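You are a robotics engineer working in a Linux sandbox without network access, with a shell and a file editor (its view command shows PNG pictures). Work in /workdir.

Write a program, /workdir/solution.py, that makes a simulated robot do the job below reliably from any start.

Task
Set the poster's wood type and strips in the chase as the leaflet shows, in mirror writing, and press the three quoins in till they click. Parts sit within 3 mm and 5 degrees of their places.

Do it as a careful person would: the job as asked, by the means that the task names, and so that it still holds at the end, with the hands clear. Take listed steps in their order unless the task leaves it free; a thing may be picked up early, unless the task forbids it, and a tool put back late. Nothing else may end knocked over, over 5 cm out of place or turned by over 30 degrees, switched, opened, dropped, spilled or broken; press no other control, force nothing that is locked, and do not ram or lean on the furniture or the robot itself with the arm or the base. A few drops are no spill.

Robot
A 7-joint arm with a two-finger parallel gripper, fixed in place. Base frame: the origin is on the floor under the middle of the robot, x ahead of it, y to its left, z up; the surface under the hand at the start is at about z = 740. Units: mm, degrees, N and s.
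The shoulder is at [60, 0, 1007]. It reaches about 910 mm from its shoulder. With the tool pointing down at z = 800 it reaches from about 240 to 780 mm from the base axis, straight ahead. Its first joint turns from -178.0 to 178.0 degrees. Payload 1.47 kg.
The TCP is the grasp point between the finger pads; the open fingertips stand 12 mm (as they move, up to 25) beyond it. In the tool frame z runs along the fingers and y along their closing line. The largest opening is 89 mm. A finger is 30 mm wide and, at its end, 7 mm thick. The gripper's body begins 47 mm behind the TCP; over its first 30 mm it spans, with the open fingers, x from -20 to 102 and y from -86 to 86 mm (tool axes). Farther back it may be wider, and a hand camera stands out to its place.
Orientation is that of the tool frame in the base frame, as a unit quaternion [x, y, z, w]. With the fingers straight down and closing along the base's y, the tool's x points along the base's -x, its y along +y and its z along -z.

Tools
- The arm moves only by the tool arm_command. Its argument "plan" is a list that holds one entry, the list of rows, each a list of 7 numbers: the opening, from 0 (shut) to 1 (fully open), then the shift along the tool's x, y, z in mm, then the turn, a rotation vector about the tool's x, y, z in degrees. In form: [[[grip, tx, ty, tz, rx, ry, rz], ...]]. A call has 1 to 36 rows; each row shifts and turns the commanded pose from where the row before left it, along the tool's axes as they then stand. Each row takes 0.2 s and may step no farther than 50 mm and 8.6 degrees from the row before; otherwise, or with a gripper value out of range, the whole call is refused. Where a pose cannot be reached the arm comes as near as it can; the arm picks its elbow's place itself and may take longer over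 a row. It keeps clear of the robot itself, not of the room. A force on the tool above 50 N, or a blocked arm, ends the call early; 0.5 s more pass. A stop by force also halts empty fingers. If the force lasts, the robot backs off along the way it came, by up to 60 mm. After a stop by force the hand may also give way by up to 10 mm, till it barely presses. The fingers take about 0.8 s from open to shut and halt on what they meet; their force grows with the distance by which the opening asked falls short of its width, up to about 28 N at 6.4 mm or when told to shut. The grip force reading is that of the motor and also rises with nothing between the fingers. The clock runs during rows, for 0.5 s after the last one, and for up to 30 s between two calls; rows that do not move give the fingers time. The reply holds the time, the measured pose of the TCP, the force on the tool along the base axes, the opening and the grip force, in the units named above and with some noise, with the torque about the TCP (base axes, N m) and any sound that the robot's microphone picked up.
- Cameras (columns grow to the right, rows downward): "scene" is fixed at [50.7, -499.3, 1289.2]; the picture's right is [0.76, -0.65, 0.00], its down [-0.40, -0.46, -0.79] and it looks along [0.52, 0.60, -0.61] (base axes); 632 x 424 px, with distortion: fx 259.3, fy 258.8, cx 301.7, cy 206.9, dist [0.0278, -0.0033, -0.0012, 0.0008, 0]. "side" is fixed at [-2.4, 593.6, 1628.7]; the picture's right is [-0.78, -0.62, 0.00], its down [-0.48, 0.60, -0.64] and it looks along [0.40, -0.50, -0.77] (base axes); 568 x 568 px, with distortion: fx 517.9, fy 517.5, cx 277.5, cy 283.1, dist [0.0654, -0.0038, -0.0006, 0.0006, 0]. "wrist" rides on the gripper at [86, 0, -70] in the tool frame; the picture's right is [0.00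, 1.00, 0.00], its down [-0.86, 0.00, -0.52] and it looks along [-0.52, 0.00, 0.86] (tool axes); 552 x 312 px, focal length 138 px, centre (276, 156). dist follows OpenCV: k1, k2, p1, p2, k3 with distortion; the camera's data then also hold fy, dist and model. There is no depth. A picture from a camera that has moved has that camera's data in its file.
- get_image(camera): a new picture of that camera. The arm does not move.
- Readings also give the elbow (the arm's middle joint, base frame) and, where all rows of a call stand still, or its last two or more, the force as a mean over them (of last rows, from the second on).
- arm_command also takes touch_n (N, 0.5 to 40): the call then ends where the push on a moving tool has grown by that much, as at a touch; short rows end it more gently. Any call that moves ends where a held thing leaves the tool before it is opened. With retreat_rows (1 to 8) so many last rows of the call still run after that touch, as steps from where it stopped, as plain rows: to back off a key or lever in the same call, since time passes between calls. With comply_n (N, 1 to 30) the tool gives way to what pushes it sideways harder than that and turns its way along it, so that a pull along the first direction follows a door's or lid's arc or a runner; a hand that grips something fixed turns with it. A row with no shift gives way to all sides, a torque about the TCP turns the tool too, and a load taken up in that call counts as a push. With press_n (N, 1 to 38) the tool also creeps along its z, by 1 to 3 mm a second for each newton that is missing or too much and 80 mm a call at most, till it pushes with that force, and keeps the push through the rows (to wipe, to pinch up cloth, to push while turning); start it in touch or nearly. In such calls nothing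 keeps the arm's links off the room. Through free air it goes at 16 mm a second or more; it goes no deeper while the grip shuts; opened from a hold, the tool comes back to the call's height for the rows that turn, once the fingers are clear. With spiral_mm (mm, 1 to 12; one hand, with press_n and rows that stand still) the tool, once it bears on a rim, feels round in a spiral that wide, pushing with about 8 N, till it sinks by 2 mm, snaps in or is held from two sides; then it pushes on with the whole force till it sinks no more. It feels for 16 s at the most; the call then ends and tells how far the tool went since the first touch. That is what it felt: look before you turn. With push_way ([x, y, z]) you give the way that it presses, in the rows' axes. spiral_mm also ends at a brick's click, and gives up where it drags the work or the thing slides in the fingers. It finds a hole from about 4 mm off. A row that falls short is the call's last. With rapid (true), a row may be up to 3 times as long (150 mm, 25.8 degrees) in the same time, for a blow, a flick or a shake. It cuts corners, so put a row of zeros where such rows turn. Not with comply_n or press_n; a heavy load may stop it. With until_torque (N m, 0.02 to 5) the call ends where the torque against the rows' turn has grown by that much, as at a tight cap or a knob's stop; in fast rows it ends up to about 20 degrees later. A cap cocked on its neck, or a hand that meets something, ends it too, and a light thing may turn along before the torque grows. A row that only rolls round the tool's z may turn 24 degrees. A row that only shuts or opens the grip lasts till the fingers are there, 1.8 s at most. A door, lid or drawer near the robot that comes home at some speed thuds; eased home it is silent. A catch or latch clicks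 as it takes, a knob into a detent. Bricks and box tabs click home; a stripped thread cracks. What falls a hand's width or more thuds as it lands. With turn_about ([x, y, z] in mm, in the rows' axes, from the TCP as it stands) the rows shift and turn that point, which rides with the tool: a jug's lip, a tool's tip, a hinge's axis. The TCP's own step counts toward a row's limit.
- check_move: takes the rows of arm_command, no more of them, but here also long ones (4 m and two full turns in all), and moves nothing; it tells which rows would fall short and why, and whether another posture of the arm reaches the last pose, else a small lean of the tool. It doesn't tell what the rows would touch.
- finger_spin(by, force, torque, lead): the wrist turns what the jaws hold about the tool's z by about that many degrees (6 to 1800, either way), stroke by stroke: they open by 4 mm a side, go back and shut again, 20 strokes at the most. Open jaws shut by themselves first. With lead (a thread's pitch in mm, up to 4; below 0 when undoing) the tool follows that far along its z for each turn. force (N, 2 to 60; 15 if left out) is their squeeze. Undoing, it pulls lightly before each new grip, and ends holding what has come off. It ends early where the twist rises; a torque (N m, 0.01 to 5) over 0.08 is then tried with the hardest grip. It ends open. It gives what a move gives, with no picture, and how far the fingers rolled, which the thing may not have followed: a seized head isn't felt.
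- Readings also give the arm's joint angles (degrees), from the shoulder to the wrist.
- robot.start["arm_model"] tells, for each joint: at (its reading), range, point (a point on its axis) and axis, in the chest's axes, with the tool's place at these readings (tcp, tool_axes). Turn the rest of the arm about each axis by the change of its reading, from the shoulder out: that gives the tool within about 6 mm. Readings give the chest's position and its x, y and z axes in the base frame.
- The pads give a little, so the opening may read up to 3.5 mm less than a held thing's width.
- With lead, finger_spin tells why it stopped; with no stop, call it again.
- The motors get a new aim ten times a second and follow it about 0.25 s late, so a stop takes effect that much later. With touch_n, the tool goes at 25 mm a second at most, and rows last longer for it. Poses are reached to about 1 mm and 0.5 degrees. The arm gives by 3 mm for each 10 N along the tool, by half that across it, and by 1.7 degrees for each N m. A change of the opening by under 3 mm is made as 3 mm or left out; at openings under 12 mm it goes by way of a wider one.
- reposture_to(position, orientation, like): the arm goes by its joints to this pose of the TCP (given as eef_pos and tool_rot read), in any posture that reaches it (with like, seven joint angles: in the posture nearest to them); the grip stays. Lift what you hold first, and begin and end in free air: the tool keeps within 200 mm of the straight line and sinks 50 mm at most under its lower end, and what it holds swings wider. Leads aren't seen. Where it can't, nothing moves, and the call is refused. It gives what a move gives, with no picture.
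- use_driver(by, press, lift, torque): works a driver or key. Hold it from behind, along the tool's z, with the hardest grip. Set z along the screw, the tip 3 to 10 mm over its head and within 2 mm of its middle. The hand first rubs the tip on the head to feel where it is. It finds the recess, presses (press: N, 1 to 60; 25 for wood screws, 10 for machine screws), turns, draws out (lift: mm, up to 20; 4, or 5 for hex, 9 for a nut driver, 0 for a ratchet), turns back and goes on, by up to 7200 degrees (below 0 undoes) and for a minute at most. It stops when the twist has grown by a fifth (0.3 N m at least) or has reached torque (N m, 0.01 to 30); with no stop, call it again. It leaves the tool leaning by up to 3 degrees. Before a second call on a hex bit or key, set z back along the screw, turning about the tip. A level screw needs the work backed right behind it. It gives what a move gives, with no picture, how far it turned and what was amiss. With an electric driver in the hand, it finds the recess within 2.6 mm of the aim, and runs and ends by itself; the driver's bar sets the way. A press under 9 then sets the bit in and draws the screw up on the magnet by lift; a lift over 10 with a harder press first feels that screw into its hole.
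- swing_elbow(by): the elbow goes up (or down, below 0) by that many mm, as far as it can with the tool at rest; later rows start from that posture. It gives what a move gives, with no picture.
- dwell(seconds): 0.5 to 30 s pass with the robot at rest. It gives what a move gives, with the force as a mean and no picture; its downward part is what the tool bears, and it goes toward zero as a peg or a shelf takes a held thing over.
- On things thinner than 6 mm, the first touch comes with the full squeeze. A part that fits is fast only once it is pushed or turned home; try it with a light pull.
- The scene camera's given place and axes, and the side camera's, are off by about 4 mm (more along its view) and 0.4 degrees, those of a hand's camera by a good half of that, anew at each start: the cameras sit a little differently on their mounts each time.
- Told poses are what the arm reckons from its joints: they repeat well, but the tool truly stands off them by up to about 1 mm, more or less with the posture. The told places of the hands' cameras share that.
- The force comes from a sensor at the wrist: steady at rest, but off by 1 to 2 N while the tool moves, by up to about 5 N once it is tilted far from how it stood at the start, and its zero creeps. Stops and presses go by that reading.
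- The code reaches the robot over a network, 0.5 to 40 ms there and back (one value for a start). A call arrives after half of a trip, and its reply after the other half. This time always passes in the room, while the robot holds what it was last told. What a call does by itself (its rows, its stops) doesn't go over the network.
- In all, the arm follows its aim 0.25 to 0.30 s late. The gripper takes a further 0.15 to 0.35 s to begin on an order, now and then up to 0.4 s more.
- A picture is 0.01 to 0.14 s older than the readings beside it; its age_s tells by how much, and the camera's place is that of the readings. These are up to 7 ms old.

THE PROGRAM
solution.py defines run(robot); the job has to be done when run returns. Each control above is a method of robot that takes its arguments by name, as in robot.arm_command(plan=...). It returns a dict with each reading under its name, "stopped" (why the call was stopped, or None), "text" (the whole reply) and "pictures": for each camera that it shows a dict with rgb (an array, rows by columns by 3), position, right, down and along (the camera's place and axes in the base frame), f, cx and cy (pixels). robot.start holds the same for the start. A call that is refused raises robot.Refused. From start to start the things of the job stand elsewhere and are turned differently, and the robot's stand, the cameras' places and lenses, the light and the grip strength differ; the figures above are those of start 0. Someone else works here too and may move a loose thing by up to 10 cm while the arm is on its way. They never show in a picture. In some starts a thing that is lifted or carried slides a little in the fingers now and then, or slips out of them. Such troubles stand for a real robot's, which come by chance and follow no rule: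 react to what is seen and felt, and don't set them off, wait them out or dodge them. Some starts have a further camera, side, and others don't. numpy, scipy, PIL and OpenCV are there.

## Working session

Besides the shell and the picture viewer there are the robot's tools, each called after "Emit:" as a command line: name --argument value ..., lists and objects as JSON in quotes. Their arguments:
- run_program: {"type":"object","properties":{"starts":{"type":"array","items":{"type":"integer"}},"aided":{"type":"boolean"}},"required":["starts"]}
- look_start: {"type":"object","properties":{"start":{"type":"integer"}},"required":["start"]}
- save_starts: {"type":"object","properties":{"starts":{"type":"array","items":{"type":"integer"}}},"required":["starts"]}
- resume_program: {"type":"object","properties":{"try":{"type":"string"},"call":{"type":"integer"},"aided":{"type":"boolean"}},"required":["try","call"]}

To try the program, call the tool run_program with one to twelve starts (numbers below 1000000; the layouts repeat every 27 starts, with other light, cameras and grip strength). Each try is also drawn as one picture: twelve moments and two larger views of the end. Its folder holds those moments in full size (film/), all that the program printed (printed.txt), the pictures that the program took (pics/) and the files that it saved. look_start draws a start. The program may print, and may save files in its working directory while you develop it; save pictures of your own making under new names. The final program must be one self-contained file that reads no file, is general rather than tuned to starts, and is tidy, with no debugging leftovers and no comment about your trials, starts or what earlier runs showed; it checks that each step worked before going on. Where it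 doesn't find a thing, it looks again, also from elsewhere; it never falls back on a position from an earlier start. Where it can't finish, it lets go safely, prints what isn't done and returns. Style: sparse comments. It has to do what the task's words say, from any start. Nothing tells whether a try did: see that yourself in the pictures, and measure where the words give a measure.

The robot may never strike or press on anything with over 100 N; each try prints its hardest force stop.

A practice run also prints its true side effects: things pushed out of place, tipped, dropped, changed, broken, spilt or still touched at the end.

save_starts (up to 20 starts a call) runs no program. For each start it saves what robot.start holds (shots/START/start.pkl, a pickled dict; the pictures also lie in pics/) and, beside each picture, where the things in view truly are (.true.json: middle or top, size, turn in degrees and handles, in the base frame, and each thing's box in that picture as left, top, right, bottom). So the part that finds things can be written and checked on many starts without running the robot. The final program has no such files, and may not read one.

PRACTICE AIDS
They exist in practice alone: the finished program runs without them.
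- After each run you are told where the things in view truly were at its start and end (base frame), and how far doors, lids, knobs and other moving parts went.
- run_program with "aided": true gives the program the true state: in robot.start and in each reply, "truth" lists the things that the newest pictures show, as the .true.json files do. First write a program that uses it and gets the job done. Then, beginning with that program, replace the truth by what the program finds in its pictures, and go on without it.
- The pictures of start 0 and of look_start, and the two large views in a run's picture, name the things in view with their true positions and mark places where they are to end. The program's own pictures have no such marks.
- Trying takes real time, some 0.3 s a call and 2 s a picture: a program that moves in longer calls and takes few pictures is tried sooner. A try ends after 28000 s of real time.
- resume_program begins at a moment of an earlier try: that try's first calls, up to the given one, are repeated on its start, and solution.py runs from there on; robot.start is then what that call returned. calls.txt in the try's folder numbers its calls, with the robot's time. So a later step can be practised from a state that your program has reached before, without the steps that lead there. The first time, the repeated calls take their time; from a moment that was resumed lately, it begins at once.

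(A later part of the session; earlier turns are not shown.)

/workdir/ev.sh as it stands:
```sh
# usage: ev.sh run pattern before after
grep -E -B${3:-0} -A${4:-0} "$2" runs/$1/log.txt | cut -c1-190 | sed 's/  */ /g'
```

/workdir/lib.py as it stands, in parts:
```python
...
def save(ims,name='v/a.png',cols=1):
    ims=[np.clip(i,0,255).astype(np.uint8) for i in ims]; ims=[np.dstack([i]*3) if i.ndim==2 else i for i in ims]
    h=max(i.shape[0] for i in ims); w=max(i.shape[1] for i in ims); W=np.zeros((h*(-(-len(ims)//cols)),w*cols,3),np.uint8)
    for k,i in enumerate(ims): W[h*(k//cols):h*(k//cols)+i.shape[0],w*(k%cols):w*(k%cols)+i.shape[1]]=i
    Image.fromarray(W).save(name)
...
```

View /workdir/v/a.png

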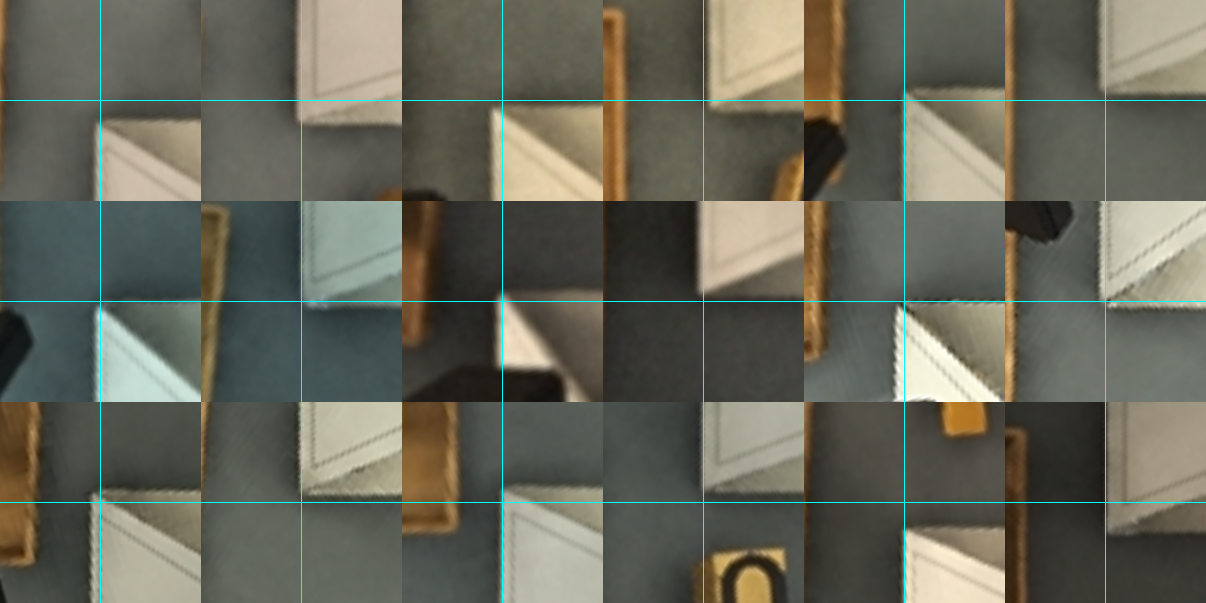

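Emit:
run_program --starts '[44,45,46,47,48,49,50,51,52,53]' --aided true

```text
start 44: the program ran to its end; ended at 973 s after 635 calls; force stops 0; side effects: none; picture: runs/022_start44/film.png
truly, at the start (base frame, mm): poster chase middle [529.0, 32.0, 750.0], turned -91.0 degrees; poster letter o block middle [764.0, 308.0, 752.0], turned 50.0 degrees; poster letter p block middle [448.0, 302.0, 756.0], turned -141.0 degrees; poster letter e block middle [482.0, 237.0, 756.0], turned -173.0 degrees; poster letter n block middle [375.0, 435.0, 756.0], turned 102.0 degrees; hare cut block middle [519.0, 407.0, 756.0], turned 0.0 degrees; poster letter s block middle [433.0, 434.0, 756.0], turned -175.0 degrees; poster letter t block middle [372.0, 290.0, 756.0], turned -8.0 degrees; poster letter u block middle [542.0, 330.0, 756.0], turned -94.0 degrees; poster letter d block middle [541.0, 255.0, 756.0], turned -87.0 degrees; poster letter i block middle [376.0, 231.0, 756.0], turned -153.0 degrees; poster letter o block middle [645.0, 285.0, 756.0], turned 2.0 degrees; long furniture strip middle [762.0, -311.0, 748.0], turned -93.0 degrees; long furniture strip middle [465.0, -277.0, 752.0], turned -93.0 degrees; dark furniture strip middle [591.0, -286.0, 752.0], turned -95.0 degrees; dark furniture strip middle [417.0, -273.0, 752.0], turned -95.0 degrees
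truly, at the end (base frame, mm): poster chase middle [529.0, 32.0, 750.0], turned -91.0 degrees; poster letter o block middle [521.0, 108.0, 757.0], turned 89.0 degrees; poster letter p block middle [570.0, 7.0, 757.0], turned -91.0 degrees; poster letter e block middle [570.0, 34.0, 757.0], turned -91.0 degrees; poster letter n block middle [571.0, 62.0, 757.0], turned 89.0 degrees; hare cut block middle [571.0, 100.0, 757.0], turned -91.0 degrees; poster letter s block middle [519.0, -24.0, 757.0], turned 89.0 degrees; poster letter t block middle [519.0, 5.0, 757.0], turned -91.0 degrees; poster letter u block middle [520.0, 33.0, 757.0], turned -91.0 degrees; poster letter d block middle [521.0, 63.0, 757.0], turned -91.0 degrees; poster letter i block middle [521.0, 85.0, 757.0], turned -91.0 degrees; poster letter o block middle [569.0, -23.0, 757.0], turned -91.0 degrees; long furniture strip middle [480.0, 43.0, 753.0], turned 89.0 degrees; long furniture strip middle [600.0, 41.0, 753.0], turned 89.0 degrees; dark furniture strip middle [536.0, -47.0, 753.0], turned -1.0 degrees; dark furniture strip middle [541.0, 132.0, 753.0], turned -1.0 degrees
The forme is set and the three quoins have clicked.
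15 u v yaw tilt z min [-0.6 -2.3 -0.2  0.   0. ] max [ 0.9  0.7 -0.2  0.   0. ]
done 20 clicks 3 cpu 41 {'NUDGE': 3, 'POSTURE': 1}

start 45: the program ran to its end; ended at 931 s after 621 calls; force stops 0; side effects: none; picture: runs/022_start45/film.png
truly, at the start (base frame, mm): poster chase middle [547.0, 89.0, 750.0], turned 174.0 degrees; poster letter o block middle [602.0, 428.0, 756.0], turned -88.0 degrees; poster letter p block middle [398.0, 320.0, 756.0], turned -17.0 degrees; poster letter e block middle [462.0, 271.0, 756.0], turned 92.0 degrees; poster letter n block middle [378.0, 443.0, 756.0], turned -120.0 degrees; hare cut block middle [517.0, 424.0, 756.0], turned -58.0 degrees; poster letter s block middle [350.0, 324.0, 756.0], turned 3.0 degrees; poster letter t block middle [398.0, 385.0, 756.0], turned 76.0 degrees; poster letter u block middle [532.0, 350.0, 756.0], turned -90.0 degrees; poster letter d block middle [536.0, 275.0, 756.0], turned -84.0 degrees; poster letter i block middle [388.0, 267.0, 756.0], turned -88.0 degrees; poster letter o block middle [717.0, 357.0, 752.0], turned 20.0 degrees; long furniture strip middle [649.0, -242.0, 752.0], turned -91.0 degrees; long furniture strip middle [475.0, -236.0, 752.0], turned -91.0 degrees; dark furniture strip middle [601.0, -240.0, 752.0], turned -93.0 degrees; dark furniture strip middle [427.0, -234.0, 752.0], turned -93.0 degrees
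truly, at the end (base frame, mm): poster chase middle [547.0, 89.0, 750.0], turned 174.0 degrees; poster letter o block middle [488.0, 54.0, 757.0], turned 174.0 degrees; poster letter p block middle [519.0, 51.0, 757.0], turned 174.0 degrees; poster letter e block middle [545.0, 48.0, 757.0], turned 174.0 degrees; poster letter n block middle [573.0, 45.0, 757.0], turned 174.0 degrees; hare cut block middle [611.0, 41.0, 757.0], turned 174.0 degrees; poster letter s block middle [492.0, 104.0, 757.0], turned -6.0 degrees; poster letter t block middle [520.0, 101.0, 757.0], turned 174.0 degrees; poster letter u block middle [548.0, 98.0, 757.0], turned 174.0 degrees; poster letter d block middle [578.0, 95.0, 757.0], turned 174.0 degrees; poster letter i block middle [600.0, 92.0, 757.0], turned 174.0 degrees; poster letter o block middle [623.0, 90.0, 757.0], turned -6.0 degrees; long furniture strip middle [562.0, 137.0, 753.0], turned -6.0 degrees; long furniture strip middle [550.0, 18.0, 753.0], turned -6.0 degrees; dark furniture strip middle [467.0, 88.0, 753.0], turned 84.0 degrees; dark furniture strip middle [646.0, 69.0, 753.0], turned 84.0 degrees
The forme is set and the three quoins have clicked.
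15 u v yaw tilt z min [-0.3 -1.   0.   0.   0. ] max [ 1.1  0.6  0.   0.   0. ]
done 20 clicks 3 cpu 39 {'POSTURE': 1, 'NUDGE': 2, 'STOP': 1, 'SLIP': 1, 'LOST': 1, 'SEARCH': 1}

start 46: the program ran to its end; ended at 909 s after 618 calls; force stops 0; side effects: none; picture: runs/022_start46/film.png
truly, at the start (base frame, mm): poster chase middle [535.0, 115.0, 750.0], turned -171.0 degrees; poster letter o block middle [641.0, 396.0, 756.0], turned 60.0 degrees; poster letter p block middle [496.0, 374.0, 756.0], turned 154.0 degrees; poster letter e block middle [472.0, 324.0, 756.0], turned 82.0 degrees; poster letter n block middle [390.0, 486.0, 756.0], turned -90.0 degrees; hare cut block middle [563.0, 464.0, 756.0], turned -99.0 degrees; poster letter s block middle [489.0, 473.0, 756.0], turned -94.0 degrees; poster letter t block middle [420.0, 412.0, 756.0], turned 75.0 degrees; poster letter u block middle [554.0, 390.0, 756.0], turned -100.0 degrees; poster letter d block middle [546.0, 315.0, 756.0], turned -93.0 degrees; poster letter i block middle [399.0, 332.0, 756.0], turned -98.0 degrees; poster letter o block middle [616.0, 329.0, 756.0], turned -15.0 degrees; long furniture strip middle [704.0, -227.0, 748.0], turned 83.0 degrees; long furniture strip middle [477.0, -175.0, 752.0], turned -89.0 degrees; dark furniture strip middle [603.0, -175.0, 752.0], turned -91.0 degrees; dark furniture strip middle [429.0, -175.0, 752.0], turned -91.0 degrees
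truly, at the end (base frame, mm): poster chase middle [535.0, 115.0, 750.0], turned -171.0 degrees; poster letter o block middle [487.0, 66.0, 757.0], turned 9.0 degrees; poster letter p block middle [517.0, 71.0, 757.0], turned -171.0 degrees; poster letter e block middle [544.0, 75.0, 757.0], turned -171.0 degrees; poster letter n block middle [571.0, 79.0, 757.0], turned -171.0 degrees; hare cut block middle [609.0, 85.0, 757.0], turned -171.0 degrees; poster letter s block middle [478.0, 115.0, 757.0], turned -171.0 degrees; poster letter t block middle [506.0, 120.0, 757.0], turned -171.0 degrees; poster letter u block middle [534.0, 124.0, 757.0], turned -171.0 degrees; poster letter d block middle [563.0, 128.0, 757.0], turned -171.0 degrees; poster letter i block middle [585.0, 132.0, 757.0], turned -171.0 degrees; poster letter o block middle [608.0, 135.0, 757.0], turned 9.0 degrees; long furniture strip middle [538.0, 165.0, 753.0], turned -171.0 degrees; long furniture strip middle [556.0, 47.0, 753.0], turned 9.0 degrees; dark furniture strip middle [458.0, 94.0, 753.0], turned 99.0 degrees; dark furniture strip middle [635.0, 121.0, 753.0], turned 99.0 degrees
The forme is set and the three quoins have clicked.
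15 u v yaw tilt z min [-0.5 -1.4  0.2  0.   0. ] max [ 1.1  0.5  0.2  0.   0. ]
done 20 clicks 3 cpu 38 {'NUDGE': 2, 'MISSED': 1, 'LOST': 1, 'SEARCH': 1}

start 47: the program ran to its end; ended at 1048 s after 678 calls; force stops 0; side effects: none; picture: runs/022_start47/film.png
truly, at the start (base frame, mm): poster chase middle [446.0, 461.0, 750.0], turned -146.0 degrees; poster letter o block middle [268.0, 766.0, 756.0], turned -53.0 degrees; poster letter p block middle [187.0, 609.0, 756.0], turned 76.0 degrees; poster letter e block middle [245.0, 557.0, 756.0], turned 127.0 degrees; poster letter n block middle [83.0, 646.0, 756.0], turned 174.0 degrees; hare cut block middle [210.0, 720.0, 756.0], turned -54.0 degrees; poster letter s block middle [152.0, 674.0, 756.0], turned -49.0 degrees; poster letter t block middle [141.0, 569.0, 756.0], turned 128.0 degrees; poster letter u block middle [256.0, 661.0, 756.0], turned -55.0 degrees; poster letter d block middle [303.0, 603.0, 756.0], turned -48.0 degrees; poster letter i block middle [198.0, 521.0, 756.0], turned -22.0 degrees; poster letter o block middle [307.0, 688.0, 756.0], turned 42.0 degrees; long furniture strip middle [735.0, 329.0, 752.0], turned -46.0 degrees; long furniture strip middle [608.0, 209.0, 752.0], turned -46.0 degrees; dark furniture strip middle [700.0, 296.0, 752.0], turned -48.0 degrees; dark furniture strip middle [573.0, 176.0, 752.0], turned -48.0 degrees
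truly, at the end (base frame, mm): poster chase middle [446.0, 461.0, 750.0], turned -146.0 degrees; poster letter o block middle [503.0, 511.0, 757.0], turned -146.0 degrees; poster letter p block middle [449.0, 413.0, 757.0], turned -146.0 degrees; poster letter e block middle [471.0, 428.0, 757.0], turned -146.0 degrees; poster letter n block middle [494.0, 444.0, 757.0], turned 34.0 degrees; hare cut block middle [526.0, 466.0, 757.0], turned -146.0 degrees; poster letter s block middle [394.0, 437.0, 757.0], turned -146.0 degrees; poster letter t block middle [418.0, 453.0, 757.0], turned -146.0 degrees; poster letter u block middle [441.0, 469.0, 757.0], turned -146.0 degrees; poster letter d block middle [466.0, 485.0, 757.0], turned -146.0 degrees; poster letter i block middle [484.0, 498.0, 757.0], turned -146.0 degrees; poster letter o block middle [424.0, 396.0, 757.0], turned 34.0 degrees; long furniture strip middle [427.0, 507.0, 753.0], turned 34.0 degrees; long furniture strip middle [494.0, 408.0, 753.0], turned 34.0 degrees; dark furniture strip middle [386.0, 408.0, 753.0], turned 124.0 degrees; dark furniture strip middle [534.0, 509.0, 753.0], turned 124.0 degrees
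The forme is set and the three quoins have clicked.
15 u v yaw tilt z min [-0.1 -0.5 -0.3  0.   0. ] max [ 1.3  0.6 -0.3  0.   0. ]
done 20 clicks 3 cpu 57 {'POSTURE': 1, 'RIVAL': 1, 'SURVEY': 1, 'NUDGE': 1}

start 48: the program ran to its end; ended at 945 s after 620 calls; force stops 0; side effects: none; picture: runs/022_start48/film.png
truly, at the start (base frame, mm): poster chase middle [494.0, 172.0, 750.0], turned 68.0 degrees; poster letter o block middle [573.0, 554.0, 756.0], turned 111.0 degrees; poster letter p block middle [422.0, 490.0, 756.0], turned -176.0 degrees; poster letter e block middle [416.0, 358.0, 756.0], turned -102.0 degrees; poster letter n block middle [328.0, 536.0, 756.0], turned -144.0 degrees; hare cut block middle [492.0, 540.0, 756.0], turned -93.0 degrees; poster letter s block middle [362.0, 412.0, 756.0], turned 96.0 degrees; poster letter t block middle [344.0, 465.0, 756.0], turned 89.0 degrees; poster letter u block middle [492.0, 465.0, 756.0], turned -93.0 degrees; poster letter d block middle [492.0, 390.0, 756.0], turned -86.0 degrees; poster letter i block middle [424.0, 429.0, 756.0], turned -24.0 degrees; poster letter o block middle [680.0, 482.0, 752.0], turned 125.0 degrees; long furniture strip middle [719.0, -211.0, 748.0], turned -74.0 degrees; long furniture strip middle [427.0, -125.0, 752.0], turned -89.0 degrees; dark furniture strip middle [553.0, -125.0, 752.0], turned -91.0 degrees; dark furniture strip middle [379.0, -125.0, 752.0], turned -91.0 degrees
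truly, at the end (base frame, mm): poster chase middle [494.0, 172.0, 750.0], turned 68.0 degrees; poster letter o block middle [477.0, 238.0, 757.0], turned -112.0 degrees; poster letter p block middle [465.0, 210.0, 757.0], turned 68.0 degrees; poster letter e block middle [455.0, 185.0, 757.0], turned 68.0 degrees; poster letter n block middle [445.0, 159.0, 757.0], turned -112.0 degrees; hare cut block middle [430.0, 124.0, 757.0], turned 68.0 degrees; poster letter s block middle [524.0, 221.0, 757.0], turned 68.0 degrees; poster letter t block middle [513.0, 194.0, 757.0], turned 68.0 degrees; poster letter u block middle [503.0, 168.0, 757.0], turned 68.0 degrees; poster letter d block middle [491.0, 140.0, 757.0], turned 68.0 degrees; poster letter i block middle [483.0, 120.0, 757.0], turned 68.0 degrees; poster letter o block middle [474.0, 98.0, 757.0], turned -112.0 degrees; long furniture strip middle [536.0, 144.0, 753.0], turned 68.0 degrees; long furniture strip middle [425.0, 189.0, 753.0], turned 68.0 degrees; dark furniture strip middle [448.0, 83.0, 753.0], turned -22.0 degrees; dark furniture strip middle [516.0, 250.0, 753.0], turned -22.0 degrees
The forme is set and the three quoins have clicked.
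15 u v yaw tilt z min [-0.3 -1.4  0.1  0.   0. ] max [ 1.8  0.3  0.1  0.   0. ]
done 20 clicks 3 cpu 41 {'POSTURE': 1, 'LOST': 1, 'SEARCH': 1}

start 49: the program ran to its end; ended at 1046 s after 671 calls; force stops 0; side effects: none; picture: runs/022_start49/film.png
truly, at the start (base frame, mm): poster chase middle [473.0, 181.0, 750.0], turned -93.0 degrees; poster letter o block middle [671.0, 543.0, 752.0], turned -133.0 degrees; poster letter p block middle [537.0, 581.0, 756.0], turned 142.0 degrees; poster letter e block middle [407.0, 381.0, 756.0], turned -93.0 degrees; poster letter n block middle [379.0, 436.0, 756.0], turned 138.0 degrees; hare cut block middle [439.0, 564.0, 756.0], turned 39.0 degrees; poster letter s block middle [310.0, 372.0, 756.0], turned -71.0 degrees; poster letter t block middle [311.0, 443.0, 756.0], turned 65.0 degrees; poster letter u block middle [464.0, 466.0, 756.0], turned -33.0 degrees; poster letter d block middle [471.0, 405.0, 756.0], turned -85.0 degrees; poster letter i block middle [369.0, 501.0, 756.0], turned 40.0 degrees; poster letter o block middle [661.0, 429.0, 752.0], turned 63.0 degrees; long furniture strip middle [736.0, -189.0, 748.0], turned 140.0 degrees; long furniture strip middle [427.0, -125.0, 752.0], turned -89.0 degrees; dark furniture strip middle [553.0, -125.0, 752.0], turned -91.0 degrees; dark furniture strip middle [379.0, -125.0, 752.0], turned -91.0 degrees
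truly, at the end (base frame, mm): poster chase middle [474.0, 181.0, 750.0], turned -93.0 degrees; poster letter o block middle [468.0, 257.0, 757.0], turned 87.0 degrees; poster letter p block middle [513.0, 155.0, 757.0], turned -93.0 degrees; poster letter e block middle [514.0, 182.0, 757.0], turned -93.0 degrees; poster letter n block middle [516.0, 210.0, 757.0], turned 87.0 degrees; hare cut block middle [517.0, 248.0, 757.0], turned -93.0 degrees; poster letter s block middle [462.0, 126.0, 757.0], turned -93.0 degrees; poster letter t block middle [463.0, 154.0, 757.0], turned -93.0 degrees; poster letter u block middle [464.0, 182.0, 757.0], turned -93.0 degrees; poster letter d block middle [466.0, 212.0, 757.0], turned -93.0 degrees; poster letter i block middle [467.0, 234.0, 757.0], turned 87.0 degrees; poster letter o block middle [512.0, 125.0, 757.0], turned -93.0 degrees; long furniture strip middle [425.0, 194.0, 753.0], turned -93.0 degrees; long furniture strip middle [544.0, 188.0, 753.0], turned 87.0 degrees; dark furniture strip middle [488.0, 281.0, 753.0], turned -3.0 degrees; dark furniture strip middle [480.0, 101.0, 753.0], turned -3.0 degrees
The forme is set and the three quoins have clicked.
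15 u v yaw tilt z min [-0.6 -1.1 -0.3  0.   0. ] max [ 0.9 -0.3 -0.3  0.   0. ]
done 20 clicks 3 cpu 70 {'SURVEY': 1, 'NUDGE': 3, 'POSTURE': 2}

start 50: the program ran to its end; ended at 969 s after 634 calls; force stops 0; side effects: none; picture: runs/022_start50/film.png
truly, at the start (base frame, mm): poster chase middle [341.0, 436.0, 750.0], turned 134.0 degrees; poster letter o block middle [170.0, 754.0, 756.0], turned -59.0 degrees; poster letter p block middle [102.0, 620.0, 756.0], turned -58.0 degrees; poster letter e block middle [140.0, 544.0, 756.0], turned 63.0 degrees; poster letter n block middle [-16.0, 626.0, 756.0], turned -50.0 degrees; hare cut block middle [91.0, 728.0, 756.0], turned -49.0 degrees; poster letter s block middle [59.0, 660.0, 756.0], turned -163.0 degrees; poster letter t block middle [36.0, 572.0, 756.0], turned 133.0 degrees; poster letter u block middle [143.0, 674.0, 756.0], turned -50.0 degrees; poster letter d block middle [193.0, 599.0, 756.0], turned -36.0 degrees; poster letter i block middle [88.0, 517.0, 756.0], turned -47.0 degrees; poster letter o block middle [263.0, 667.0, 756.0], turned -117.0 degrees; long furniture strip middle [658.0, 330.0, 752.0], turned -46.0 degrees; long furniture strip middle [530.0, 212.0, 752.0], turned -46.0 degrees; dark furniture strip middle [637.0, 277.0, 752.0], turned 142.0 degrees; dark furniture strip middle [495.0, 179.0, 752.0], turned -48.0 degrees
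truly, at the end (base frame, mm): poster chase middle [341.0, 436.0, 750.0], turned 134.0 degrees; poster letter o block middle [400.0, 388.0, 757.0], turned 134.0 degrees; poster letter p block middle [295.0, 425.0, 757.0], turned 134.0 degrees; poster letter e block middle [313.0, 406.0, 757.0], turned 134.0 degrees; poster letter n block middle [333.0, 386.0, 757.0], turned -46.0 degrees; hare cut block middle [359.0, 358.0, 757.0], turned 134.0 degrees; poster letter s block middle [308.0, 483.0, 757.0], turned -46.0 degrees; poster letter t block middle [328.0, 463.0, 757.0], turned 134.0 degrees; poster letter u block middle [348.0, 442.0, 757.0], turned 134.0 degrees; poster letter d block middle [369.0, 421.0, 757.0], turned 134.0 degrees; poster letter i block middle [384.0, 405.0, 757.0], turned -46.0 degrees; poster letter o block middle [274.0, 447.0, 757.0], turned -46.0 degrees; long furniture strip middle [384.0, 463.0, 753.0], turned 134.0 degrees; long furniture strip middle [298.0, 380.0, 753.0], turned 134.0 degrees; dark furniture strip middle [278.0, 487.0, 753.0], turned -136.0 degrees; dark furniture strip middle [404.0, 358.0, 753.0], turned 44.0 degrees
The forme is set and the three quoins have clicked.
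15 u v yaw tilt z min [-0.1 -1.4 -0.1  0.   0. ] max [ 1.8  0.4 -0.1  0.   0. ]
done 20 clicks 3 cpu 55 {'POSTURE': 1, 'SURVEY': 1}

start 51: the program ran to its end; ended at 897 s after 602 calls; force stops 0; side effects: none; picture: runs/022_start51/film.png
truly, at the start (base frame, mm): poster chase middle [439.0, 368.0, 750.0], turned -47.0 degrees; poster letter o block middle [301.0, 678.0, 756.0], turned -116.0 degrees; poster letter p block middle [198.0, 552.0, 756.0], turned -153.0 degrees; poster letter e block middle [231.0, 514.0, 756.0], turned 134.0 degrees; poster letter n block middle [56.0, 581.0, 756.0], turned 98.0 degrees; hare cut block middle [176.0, 689.0, 756.0], turned 55.0 degrees; poster letter s block middle [126.0, 621.0, 756.0], turned -43.0 degrees; poster letter t block middle [147.0, 573.0, 756.0], turned -48.0 degrees; poster letter u block middle [227.0, 600.0, 756.0], turned -135.0 degrees; poster letter d block middle [312.0, 559.0, 756.0], turned -150.0 degrees; poster letter i block middle [207.0, 449.0, 756.0], turned -64.0 degrees; poster letter o block middle [352.0, 600.0, 756.0], turned -35.0 degrees; long furniture strip middle [726.0, 266.0, 752.0], turned -44.0 degrees; long furniture strip middle [602.0, 143.0, 752.0], turned -44.0 degrees; dark furniture strip middle [692.0, 232.0, 752.0], turned -46.0 degrees; dark furniture strip middle [569.0, 109.0, 752.0], turned -46.0 degrees
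truly, at the end (base frame, mm): poster chase middle [439.0, 369.0, 750.0], turned -47.0 degrees; poster letter o block middle [506.0, 357.0, 757.0], turned 133.0 degrees; poster letter p block middle [485.0, 379.0, 757.0], turned -47.0 degrees; poster letter e block middle [467.0, 398.0, 757.0], turned -47.0 degrees; poster letter n block middle [448.0, 419.0, 757.0], turned 133.0 degrees; hare cut block middle [422.0, 447.0, 757.0], turned -47.0 degrees; poster letter s block middle [470.0, 322.0, 757.0], turned 133.0 degrees; poster letter t block middle [451.0, 342.0, 757.0], turned -47.0 degrees; poster letter u block middle [432.0, 363.0, 757.0], turned -47.0 degrees; poster letter d block middle [411.0, 384.0, 757.0], turned -47.0 degrees; poster letter i block middle [396.0, 401.0, 757.0], turned -47.0 degrees; poster letter o block middle [380.0, 418.0, 757.0], turned 133.0 degrees; long furniture strip middle [396.0, 342.0, 753.0], turned -47.0 degrees; long furniture strip middle [483.0, 424.0, 753.0], turned 133.0 degrees; dark furniture strip middle [500.0, 316.0, 753.0], turned 43.0 degrees; dark furniture strip middle [378.0, 449.0, 753.0], turned 43.0 degrees
The forme is set and the three quoins have clicked.
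15 u v yaw tilt z min [-0.3 -2.  -0.1  0.   0. ] max [ 1.7 -0.1 -0.1  0.   0. ]
done 20 clicks 3 cpu 48 {'NUDGE': 1, 'LOST': 1, 'SEARCH': 1}

start 52: the program ran to its end; ended at 1247 s after 852 calls; force stops 0; side effects: none; picture: runs/022_start52/film.png
truly, at the start (base frame, mm): poster chase middle [418.0, 400.0, 750.0], turned -45.0 degrees; poster letter o block middle [243.0, 691.0, 756.0], turned -41.0 degrees; poster letter p block middle [164.0, 553.0, 756.0], turned -45.0 degrees; poster letter e block middle [205.0, 519.0, 756.0], turned 29.0 degrees; poster letter n block middle [42.0, 581.0, 756.0], turned 111.0 degrees; hare cut block middle [168.0, 676.0, 756.0], turned -60.0 degrees; poster letter s block middle [115.0, 610.0, 756.0], turned -47.0 degrees; poster letter t block middle [91.0, 492.0, 756.0], turned -8.0 degrees; poster letter u block middle [237.0, 614.0, 756.0], turned -153.0 degrees; poster letter d block middle [273.0, 558.0, 756.0], turned 153.0 degrees; poster letter i block middle [171.0, 464.0, 756.0], turned 40.0 degrees; poster letter o block middle [334.0, 746.0, 752.0], turned 132.0 degrees; long furniture strip middle [726.0, 266.0, 752.0], turned -44.0 degrees; long furniture strip middle [603.0, 143.0, 752.0], turned -44.0 degrees; dark furniture strip middle [692.0, 232.0, 752.0], turned -46.0 degrees; dark furniture strip middle [569.0, 109.0, 752.0], turned -46.0 degrees
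truly, at the end (base frame, mm): poster chase middle [418.0, 400.0, 750.0], turned -45.0 degrees; poster letter o block middle [485.0, 391.0, 757.0], turned 135.0 degrees; poster letter p block middle [464.0, 412.0, 757.0], turned -45.0 degrees; poster letter e block middle [445.0, 431.0, 757.0], turned -45.0 degrees; poster letter n block middle [425.0, 451.0, 757.0], turned 135.0 degrees; hare cut block middle [398.0, 478.0, 757.0], turned -45.0 degrees; poster letter s block middle [451.0, 354.0, 757.0], turned 135.0 degrees; poster letter t block middle [431.0, 374.0, 757.0], turned -45.0 degrees; poster letter u block middle [411.0, 394.0, 757.0], turned -45.0 degrees; poster letter d block middle [390.0, 415.0, 757.0], turned -45.0 degrees; poster letter i block middle [374.0, 431.0, 757.0], turned 135.0 degrees; poster letter o block middle [358.0, 447.0, 757.0], turned 135.0 degrees; long furniture strip middle [375.0, 372.0, 753.0], turned -45.0 degrees; long furniture strip middle [460.0, 457.0, 753.0], turned 135.0 degrees; dark furniture strip middle [353.0, 477.0, 753.0], turned 45.0 degrees; dark furniture strip middle [481.0, 351.0, 753.0], turned 46.0 degrees
The forme is set and the three quoins have clicked.
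15 u v yaw tilt z min [-0.7 -1.6 -0.2  0.   0. ] max [ 0.6  0.4  0.8  0.   0. ]
done 20 clicks 3 cpu 112 {'SURVEY': 8, 'LOST': 9, 'SEARCH': 9, 'POSTURE': 1, 'NUDGE': 2}

start 53: the program ran to its end; ended at 361 s after 206 calls; force stops 0; side effects: none; picture: runs/022_start53/film.png
truly, at the start (base frame, mm): poster chase middle [384.0, 448.0, 750.0], turned 45.0 degrees; poster letter o block middle [206.0, 788.0, 756.0], turned 47.0 degrees; poster letter p block middle [164.0, 649.0, 756.0], turned -39.0 degrees; poster letter e block middle [213.0, 621.0, 756.0], turned -98.0 degrees; poster letter n block middle [59.0, 647.0, 756.0], turned -47.0 degrees; hare cut block middle [160.0, 755.0, 756.0], turned -46.0 degrees; poster letter s block middle [109.0, 701.0, 756.0], turned -41.0 degrees; poster letter t block middle [153.0, 575.0, 756.0], turned -157.0 degrees; poster letter u block middle [215.0, 703.0, 756.0], turned -46.0 degrees; poster letter d block middle [269.0, 652.0, 756.0], turned -39.0 degrees; poster letter i block middle [133.0, 529.0, 756.0], turned -148.0 degrees; poster letter o block middle [327.0, 716.0, 756.0], turned 43.0 degrees; long furniture strip middle [680.0, 378.0, 752.0], turned -44.0 degrees; long furniture strip middle [557.0, 255.0, 752.0], turned -44.0 degrees; dark furniture strip middle [646.0, 344.0, 752.0], turned -46.0 degrees; dark furniture strip middle [523.0, 221.0, 752.0], turned -46.0 degrees
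truly, at the end (base frame, mm): poster chase middle [384.0, 448.0, 750.0], turned 45.0 degrees; poster letter o block middle [206.0, 788.0, 756.0], turned 47.0 degrees; poster letter p block middle [164.0, 649.0, 756.0], turned -39.0 degrees; poster letter e block middle [213.0, 621.0, 756.0], turned -98.0 degrees; poster letter n block middle [59.0, 647.0, 756.0], turned -47.0 degrees; hare cut block middle [160.0, 755.0, 756.0], turned -46.0 degrees; poster letter s block middle [108.0, 671.0, 756.0], turned -41.0 degrees; poster letter t block middle [153.0, 575.0, 756.0], turned -157.0 degrees; poster letter u block middle [215.0, 703.0, 756.0], turned -46.0 degrees; poster letter d block middle [269.0, 652.0, 756.0], turned -39.0 degrees; poster letter i block middle [133.0, 529.0, 756.0], turned -148.0 degrees; poster letter o block middle [327.0, 716.0, 756.0], turned 43.0 degrees; long furniture strip middle [680.0, 378.0, 752.0], turned -44.0 degrees; long furniture strip middle [557.0, 255.0, 752.0], turned -44.0 degrees; dark furniture strip middle [646.0, 344.0, 752.0], turned -46.0 degrees; dark furniture strip middle [523.0, 221.0, 752.0], turned -46.0 degrees
stopped: the dark strip could not be set; not set: dark strip; not set: long strip; not set: hare; not set: N; not set: E; not set: P; not set: O; not set: reglet; not set: O; not set: I; not set: D; not set: U; not set: T; not set: S; not set: rule; not set: long strip; not set: dark strip; not set: short quoin; not set: short quoin; not set: long quoin; not clicked in: short quoin; not clicked in: short quoin; not clicked in: long quoin
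done 0 clicks 0 cpu 141 {'LOST': 12, 'SEARCH': 12, 'SURVEY': 3, 'FAIL': 1}
```

```bash
cd /workdir; head -30 runs/022_start53/log.txt | cut -c1-190 | sed 's/  */ /g'; echo; sh ev.sh 022_start52 "LOST|SURVEY|survey" 2 1 | head -70
```

```text
[7|19] chase [ 384.9 448.1 761.1 44.8] [ 0.2 -1.7 0.5 0. -0. -0.1] 0.52 offset [-0.2 -1.5 -0.9]
[7|19] leaflet [ 526.4 624.2 740.1 42.1]
[14|33] survey 7 missing [] dark strip:0.71 dark strip:0.58 I:0.77
[14|33] dark strip [ 644.6 342.3 744.1 134. ]
[16|37] seen dark strip [ 646.9 343.5 744.1 133.9] 0.89 0.54 [ 2.3 1.2 0. -0.1]
[16|37] LOST dark strip
[17|40] SEARCH 1 [(array([ 167.5, 818.6, 744.1, 47.3]), np.float64(0.58)), (array([ 728. , 266.5, 744.1, 44.7]), np.float64(0.57))]
[17|40] dark strip [ 728. 266.5 744.1 44.7]
[19|44] z dark strip 23.40 0 0.36
[19|44] seen dark strip [ 713.8 243. 763.5 45.1] 0.58 0.36 [-14.2 -23.5 19.4 0.5]
[19|44] LOST dark strip
[20|47] SEARCH 1 [(array([ 167.5, 818.6, 744.1, 47.3]), np.float64(0.58)), (array([ 735.8, 349.1, 744.1, 134. ]), np.float64(0.54))]
[20|47] dark strip [ 167.5 818.6 744.1 47.3]
[22|51] z dark strip 10.90 0 0.23
[22|51] seen dark strip [ 161.4 822.7 750.9 48.9] 0.59 0.23 [-6.1 4. 6.9 1.6]
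[22|51] LOST dark strip
[23|54] SEARCH 1 [(array([ 735.8, 349.1, 744.1, 134. ]), np.float64(0.54)), (array([ 282.9, 792.2, 744.1, 136.6]), np.float64(0.53))]
[23|54] dark strip [ 735.8 349.1 744.1 134. ]
[25|58] LOST dark strip
[28|65] SEARCH 3 [(array([ 282.9, 792.2, 744.1, 136.6]), np.float64(0.53)), (array([ 354.8, 566. , 766.1, 44.7]), np.float64(0.36))]
[39|87] SURVEY 11 missing [] dark strip:0.63
[39|87] dark strip [ 522.6 221. 744.1 134. ]
[41|91] seen dark strip [ 524. 220.2 744.1 134.1] 0.92 0.64 [ 1.4 -0.8 0. 0.1]
[41|91] LOST dark strip
[43|96] SEARCH 2 [(array([ 428.7, 288.9, 744.1, 44.7]), np.float64(0.63)), (array([ 521.4, 380.1, 744.1, 44.7]), np.float64(0.58))]
[43|96] dark strip [ 428.7 288.9 744.1 44.7]
[45|100] LOST dark strip
[48|107] SEARCH 3 [(array([ 521.4, 380.1, 744.1, 44.7]), np.float64(0.58)), (array([ 275. , 510.2, 766.1, 44.7]), np.float64(0.49))]
[48|107] dark strip [ 521.4 380.1 744.1 44.7]
[50|111] LOST dark strip

[7|19] chase [ 418.2 400. 760.9 315.2] [-1.2 -0.4 4.5 -0. -0.1 -0. ] 0.98 offset [ 1. 1.2 -0.8]
[7|19] leaflet [ 562.8 526.1 739.9 49.2]
[14|33] survey 7 missing ['short quoin']
[25|55] SURVEY 11 missing []
[25|55] dark strip [ 691.8 231.8 743.9 134. ]
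--
[59|274] seen O [ 335.4 744.9 739.9 132. ] 0.85 0.50 [ 1.3 1. -4. -3. ]
[59|274] seen D [ 335.7 744.6 739.9 132.9] 0.71 0.30 [ 1.6 0.7 -4. -2.1]
[59|274] LOST O
[60|277] SEARCH 1 [(array([ 411.5, 740.7, 743.9, 135. ]), np.float64(0.86))]
--
[96|524] dark strip [ 568.9 108.4 743.9 134. ]
[98|528] seen dark strip [ 568.6 107.7 743.9 134. ] 0.95 0.67 [-0.3 -0.8 0. 0. ]
[98|528] LOST dark strip
[101|535] SEARCH 3 []
[108|549] SURVEY 7 missing [] dark strip:0.54
[108|549] dark strip [ 780.9 156.3 743.9 44.7]
[110|553] LOST dark strip
[113|560] SEARCH 3 []
[120|574] SURVEY 7 missing [] dark strip:0.50
[120|574] dark strip [ 338.9 634. 743.9 131.4]
[122|578] LOST dark strip
[123|581] SEARCH 1 [(array([ 258.4, 519.3, 743.9, 39.4]), np.float64(0.57))]
--
[125|585] z dark strip -10.00 4 0.14
[125|585] seen dark strip [ 260.2 521.8 743.9 38.2] 0.55 0.11 [ 1.8 2.5 0. -1.2]
[125|585] LOST dark strip
[128|592] SEARCH 3 [(array([ 344.2, 479.3, 765.9, 44.7]), np.float64(0.78))]
[139|614] SURVEY 11 missing [] dark strip:0.78
[139|614] dark strip [ 344.2 479.3 765.9 44.7]
[141|618] z dark strip 6.10 5 0.72
[141|618] seen dark strip [ 344.3 468.3 751. 45. ] 0.69 0.72 [ 0. -11.1 -14.9 0.3]
[141|618] LOST dark strip
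[144|625] SEARCH 3 []
[151|639] SURVEY 7 missing [] dark strip:0.54
[151|639] dark strip [ 212.1 418.7 743.9 39.4]
[153|643] LOST dark strip
[155|648] SEARCH 2 [(array([ 503.4, 305.5, 765.9, 44.7]), np.float64(0.39))]
[155|648] dark strip [ 503.4 305.5 765.9 44.7]
[157|652] LOST dark strip
[160|659] SEARCH 3 []
[167|673] SURVEY 7 missing ['dark strip']
[178|695] SURVEY 11 missing [] dark strip:0.52
[178|695] dark strip [ 781.5 232.9 743.9 134. ]
[180|699] LOST dark strip
[183|706] SEARCH 3 []
[194|728] SURVEY 11 missing []
[194|728] dark strip [ 567.9 109.6 743.9 134. ]
```

```bash
cd /workdir && sh ev.sh 022_start45 "SLIP" 8 14; echo; sh ev.sh 022_start46 "MISSED" 5 8; echo; sh ev.sh 022_start48 "LOST" 3 4; echo;  sh ev.sh 022_start51 "LOST" 3 4; for s in 44 47 49 50; do sh ev.sh 022_start$s "SURVEY|survey|RIVAL"; done
```

```text
[77|459] set rule [ 4.6 -1.6 -0.2] 0.98
[77|460] NUDGE 180
[77|464] feel [ 0.6 -0.6 -0. 0.8] 2
[78|467] set rule [ 2.5 -1.6 -0.1] 1.00
[78|467] long strip [ 647.5 -241.5 743.7 88.9]
[80|471] seen long strip [ 648.7 -242. 743.7 89.2] 0.92 1.00 [ 1.2 -0.5 0. 0.3]
[80|474] grip 180 0.00 (0, 0) 10 13.50 w 16.80 [-0.4 -0.6 0.8 -0.2 -0.2 -0.1]
[80|475] STOP stopped in row 3: the held thing left the tool; the commanded pose is now the measured one 0.00
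[80|475] SLIP 0.00 [ 648.7 -242. 807.7 -90.8 0. 0. ]
[80|475] LOST long strip
[81|478] SEARCH 1 [(array([ 647.2, -241.9, 743.7, 88.9]), np.float64(0.95))]
[81|478] long strip [ 647.2 -241.9 743.7 88.9]
[83|482] seen long strip [ 647.5 -241.9 743.7 89.4] 0.92 1.00 [ 0.3 0. 0. 0.5]
[83|485] grip 180 0.00 (0, 0) 10 13.50 w 16.80 [-0.7 0.2 -0.2 -0. 0.1 -0.1]
[84|488] hand [-1. 0.3] 0.00 1.00 16.80
[84|490] stage 0.00 16.80
[84|497] feel [-0.3 -0.2 0.8 1. ] 2
[84|501] feel [ 0.1 -0.7 0.4 0.8] 2
[85|505] set long strip [ 2.3 -1.6 -0.6] 1.00
[85|505] dark strip [ 600.8 -239.2 743.7 86.7]
[87|509] seen dark strip [ 601.1 -240.1 743.7 87.3] 0.93 0.95 [ 0.3 -0.8 0. 0.5]
[87|512] grip 180 0.00 (0, 0) 10 13.50 w 16.80 [-1. -0.3 0.3 -0.3 -0.1 -0.2]
[88|515] hand [ 1.9 -0.3] 0.50 0.61 16.80

[75|444] set rule [ 3.7 -1.7 -0. ] 0.97
[75|444] long strip [ 704.6 -225.4 743.7 82.2]
[77|448] seen long strip [ 703.8 -226.9 739.7 82.9] 0.92 1.00 [-0.8 -1.5 -4. 0.6]
[77|450] RIM 10.15
[77|452] grip 180 0.00 (0, 0) 10 13.50 w 0.00 [ 0. -0.6 12.4 -0.2 0.2 0.1]
[77|452] MISSED
[77|454] LOST long strip
[78|457] SEARCH 1 [(array([ 721.6, -229.3, 743.7, 82.2]), np.float64(0.96))]
[78|457] long strip [ 721.6 -229.3 743.7 82.2]
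[80|461] seen long strip [ 723.6 -229.2 739.7 82.9] 0.93 1.00 [ 2. 0.2 -4. 0.6]
[80|461] z dark strip 21.20 0 0.75
[80|461] seen dark strip [ 722.1 -237.6 760.8 83. ] 0.66 0.75 [ 0.5 -8.3 17.2 0.7]
[80|464] grip 180 0.00 (0, 0) 10 13.50 w 16.80 [-0. 0.2 -0.3 0.2 -0.1 -0.1]
[81|467] hand [ 0.6 0.3] -0.10 1.00 16.80

[21|85] feel [ 0.5 -0.8 0. 1.1] 2
[22|89] set long strip [ 0. -1.9 0.5] 1.00
[22|89] hare [ 492.6 539.9 743.7 266.1]
[24|93] LOST hare
[25|96] SEARCH 1 [(array([ 427.1, 548.9, 743.7, 266.1]), np.float64(0.9))]
[25|96] hare [ 427.1 548.9 743.7 266.1]
[27|100] seen hare [ 426.5 548.8 743.7 266.7] 0.92 0.81 [-0.6 -0.1 0. 0.6]
[27|103] grip 180 0.00 (0, 0) 10 13.50 w 42.10 [ 0.2 -0.2 0.1 0.1 -0.2 -0. ]

[75|446] long strip [ 725.7 266.1 743.4 135.6]
[77|450] seen long strip [ 725. 265.9 743.4 136. ] 0.88 1.00 [-0.7 -0.2 0. 0.4]
[77|450] z dark strip -7.70 4 0.80
[77|450] LOST long strip
[78|453] SEARCH 1 [(array([ 725. , 265.9, 743.4, 135.6]), np.float64(0.96))]
[78|453] long strip [ 725. 265.9 743.4 135.6]
[80|457] seen long strip [ 725.3 265.8 743.4 136. ] 0.90 1.00 [ 0.3 -0.1 0. 0.4]
[80|460] grip 0 32.40 (0, 0) 10 13.50 w 16.80 [ 0.4 0.2 0.4 -0.1 -0. 0.1]
[14|33] survey 7 missing []
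[14|35] survey 7 missing []
--
[60|333] RIVAL long quoin
[67|347] SURVEY 7 missing []
[14|33] survey 7 missing ['long strip']
[25|55] SURVEY 11 missing []
[14|36] survey 7 missing []
--
[31|107] SURVEY 7 missing []
```

```bash
cd /workdir && cat > t39.py <<'EOF'
from lib import *
ims=[]
for run,idx in (('022_start53',(3,14,15)),('022_start52',(58,96,97))):
    P=pickle.load(open(f'runs/{run}/p.pkl','rb'))
    for i in idx: ims.append(cv2.resize(P[i]['rgb'][:230,100:450].astype(np.float32),None,fx=2,fy=2,interpolation=cv2.INTER_CUBIC))
save(ims,cols=3)
EOF
python t39.py; grep -h "chase" runs/02[12]*/log.txt | cut -c1-120
```

```text
[7|19] chase [ 543.1   54.6  760.6  194.3] [-0.9  0.3  0.8  0.   0.1 -0.1] 0.78 offset [ 1.6  0.2 -0.8]
[7|19] chase [ 566.9  122.   760.9   69.9] [-0.4 -1.3 -2.9 -0.1  0.  -0. ] 0.74 offset [ 1.3 -0.7 -0.8]
[7|21] chase [ 550.2  113.7  760.7  164. ] [ 0.2 -1.3  3.3  0.1  0.1  0. ] 0.81 offset [-1.  -0.4 -0.6]
[7|19] chase [ 529.4   32.4  760.6  269.1] [ 2.7  0.4  1.   0.  -0.  -0.1] 0.89 offset [-0.1 -1.1 -0.6]
[7|19] chase [ 546.7   88.4  760.7  174. ] [-0.5  1.1 -3.7 -0.1  0.   0. ] 0.91 offset [ 1.2  0.5 -0.6]
[7|19] chase [ 534.6  114.8  760.7  188.8] [-1.   1.   2.9 -0.2 -0.  -0.1] 0.83 offset [-1.5 -0.1 -0.9]
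[7|19] chase [ 445.9  461.   760.6  214.3] [-1.7  0.  -1.6 -0.   0.  -0. ] 0.83 offset [ 1.2 -0.1 -0.7]
[7|21] chase [ 494.3  171.7  760.7   67.8] [ 0.1 -1.2 -4.6 -0.1  0.   0.1] 0.70 offset [ 1.2 -0.1 -0.6]
[7|19] chase [ 473.6  181.7  760.9  267.3] [ 0.5 -2.1  4.9  0.1 -0.  -0.1] 0.82 offset [ 0.1 -1.6 -0.8]
[7|22] chase [ 341.3  435.7  761.1  134.1] [-1.6  0.3 -3.1 -0.  -0.1 -0. ] 0.93 offset [-1.1 -0.8 -0.7]
[7|19] chase [ 439.3  368.7  760.4  313. ] [ 1.9 -0.5  0.1 -0.   0.1  0.1] 0.75 offset [ 0.3 -1.5 -0.6]
[7|19] chase [ 418.2  400.   760.9  315.2] [-1.2 -0.4  4.5 -0.  -0.1 -0. ] 0.98 offset [ 1.   1.2 -0.8]
[7|19] chase [ 384.9  448.1  761.1   44.8] [ 0.2 -1.7  0.5  0.  -0.  -0.1] 0.52 offset [-0.2 -1.5 -0.9]
```

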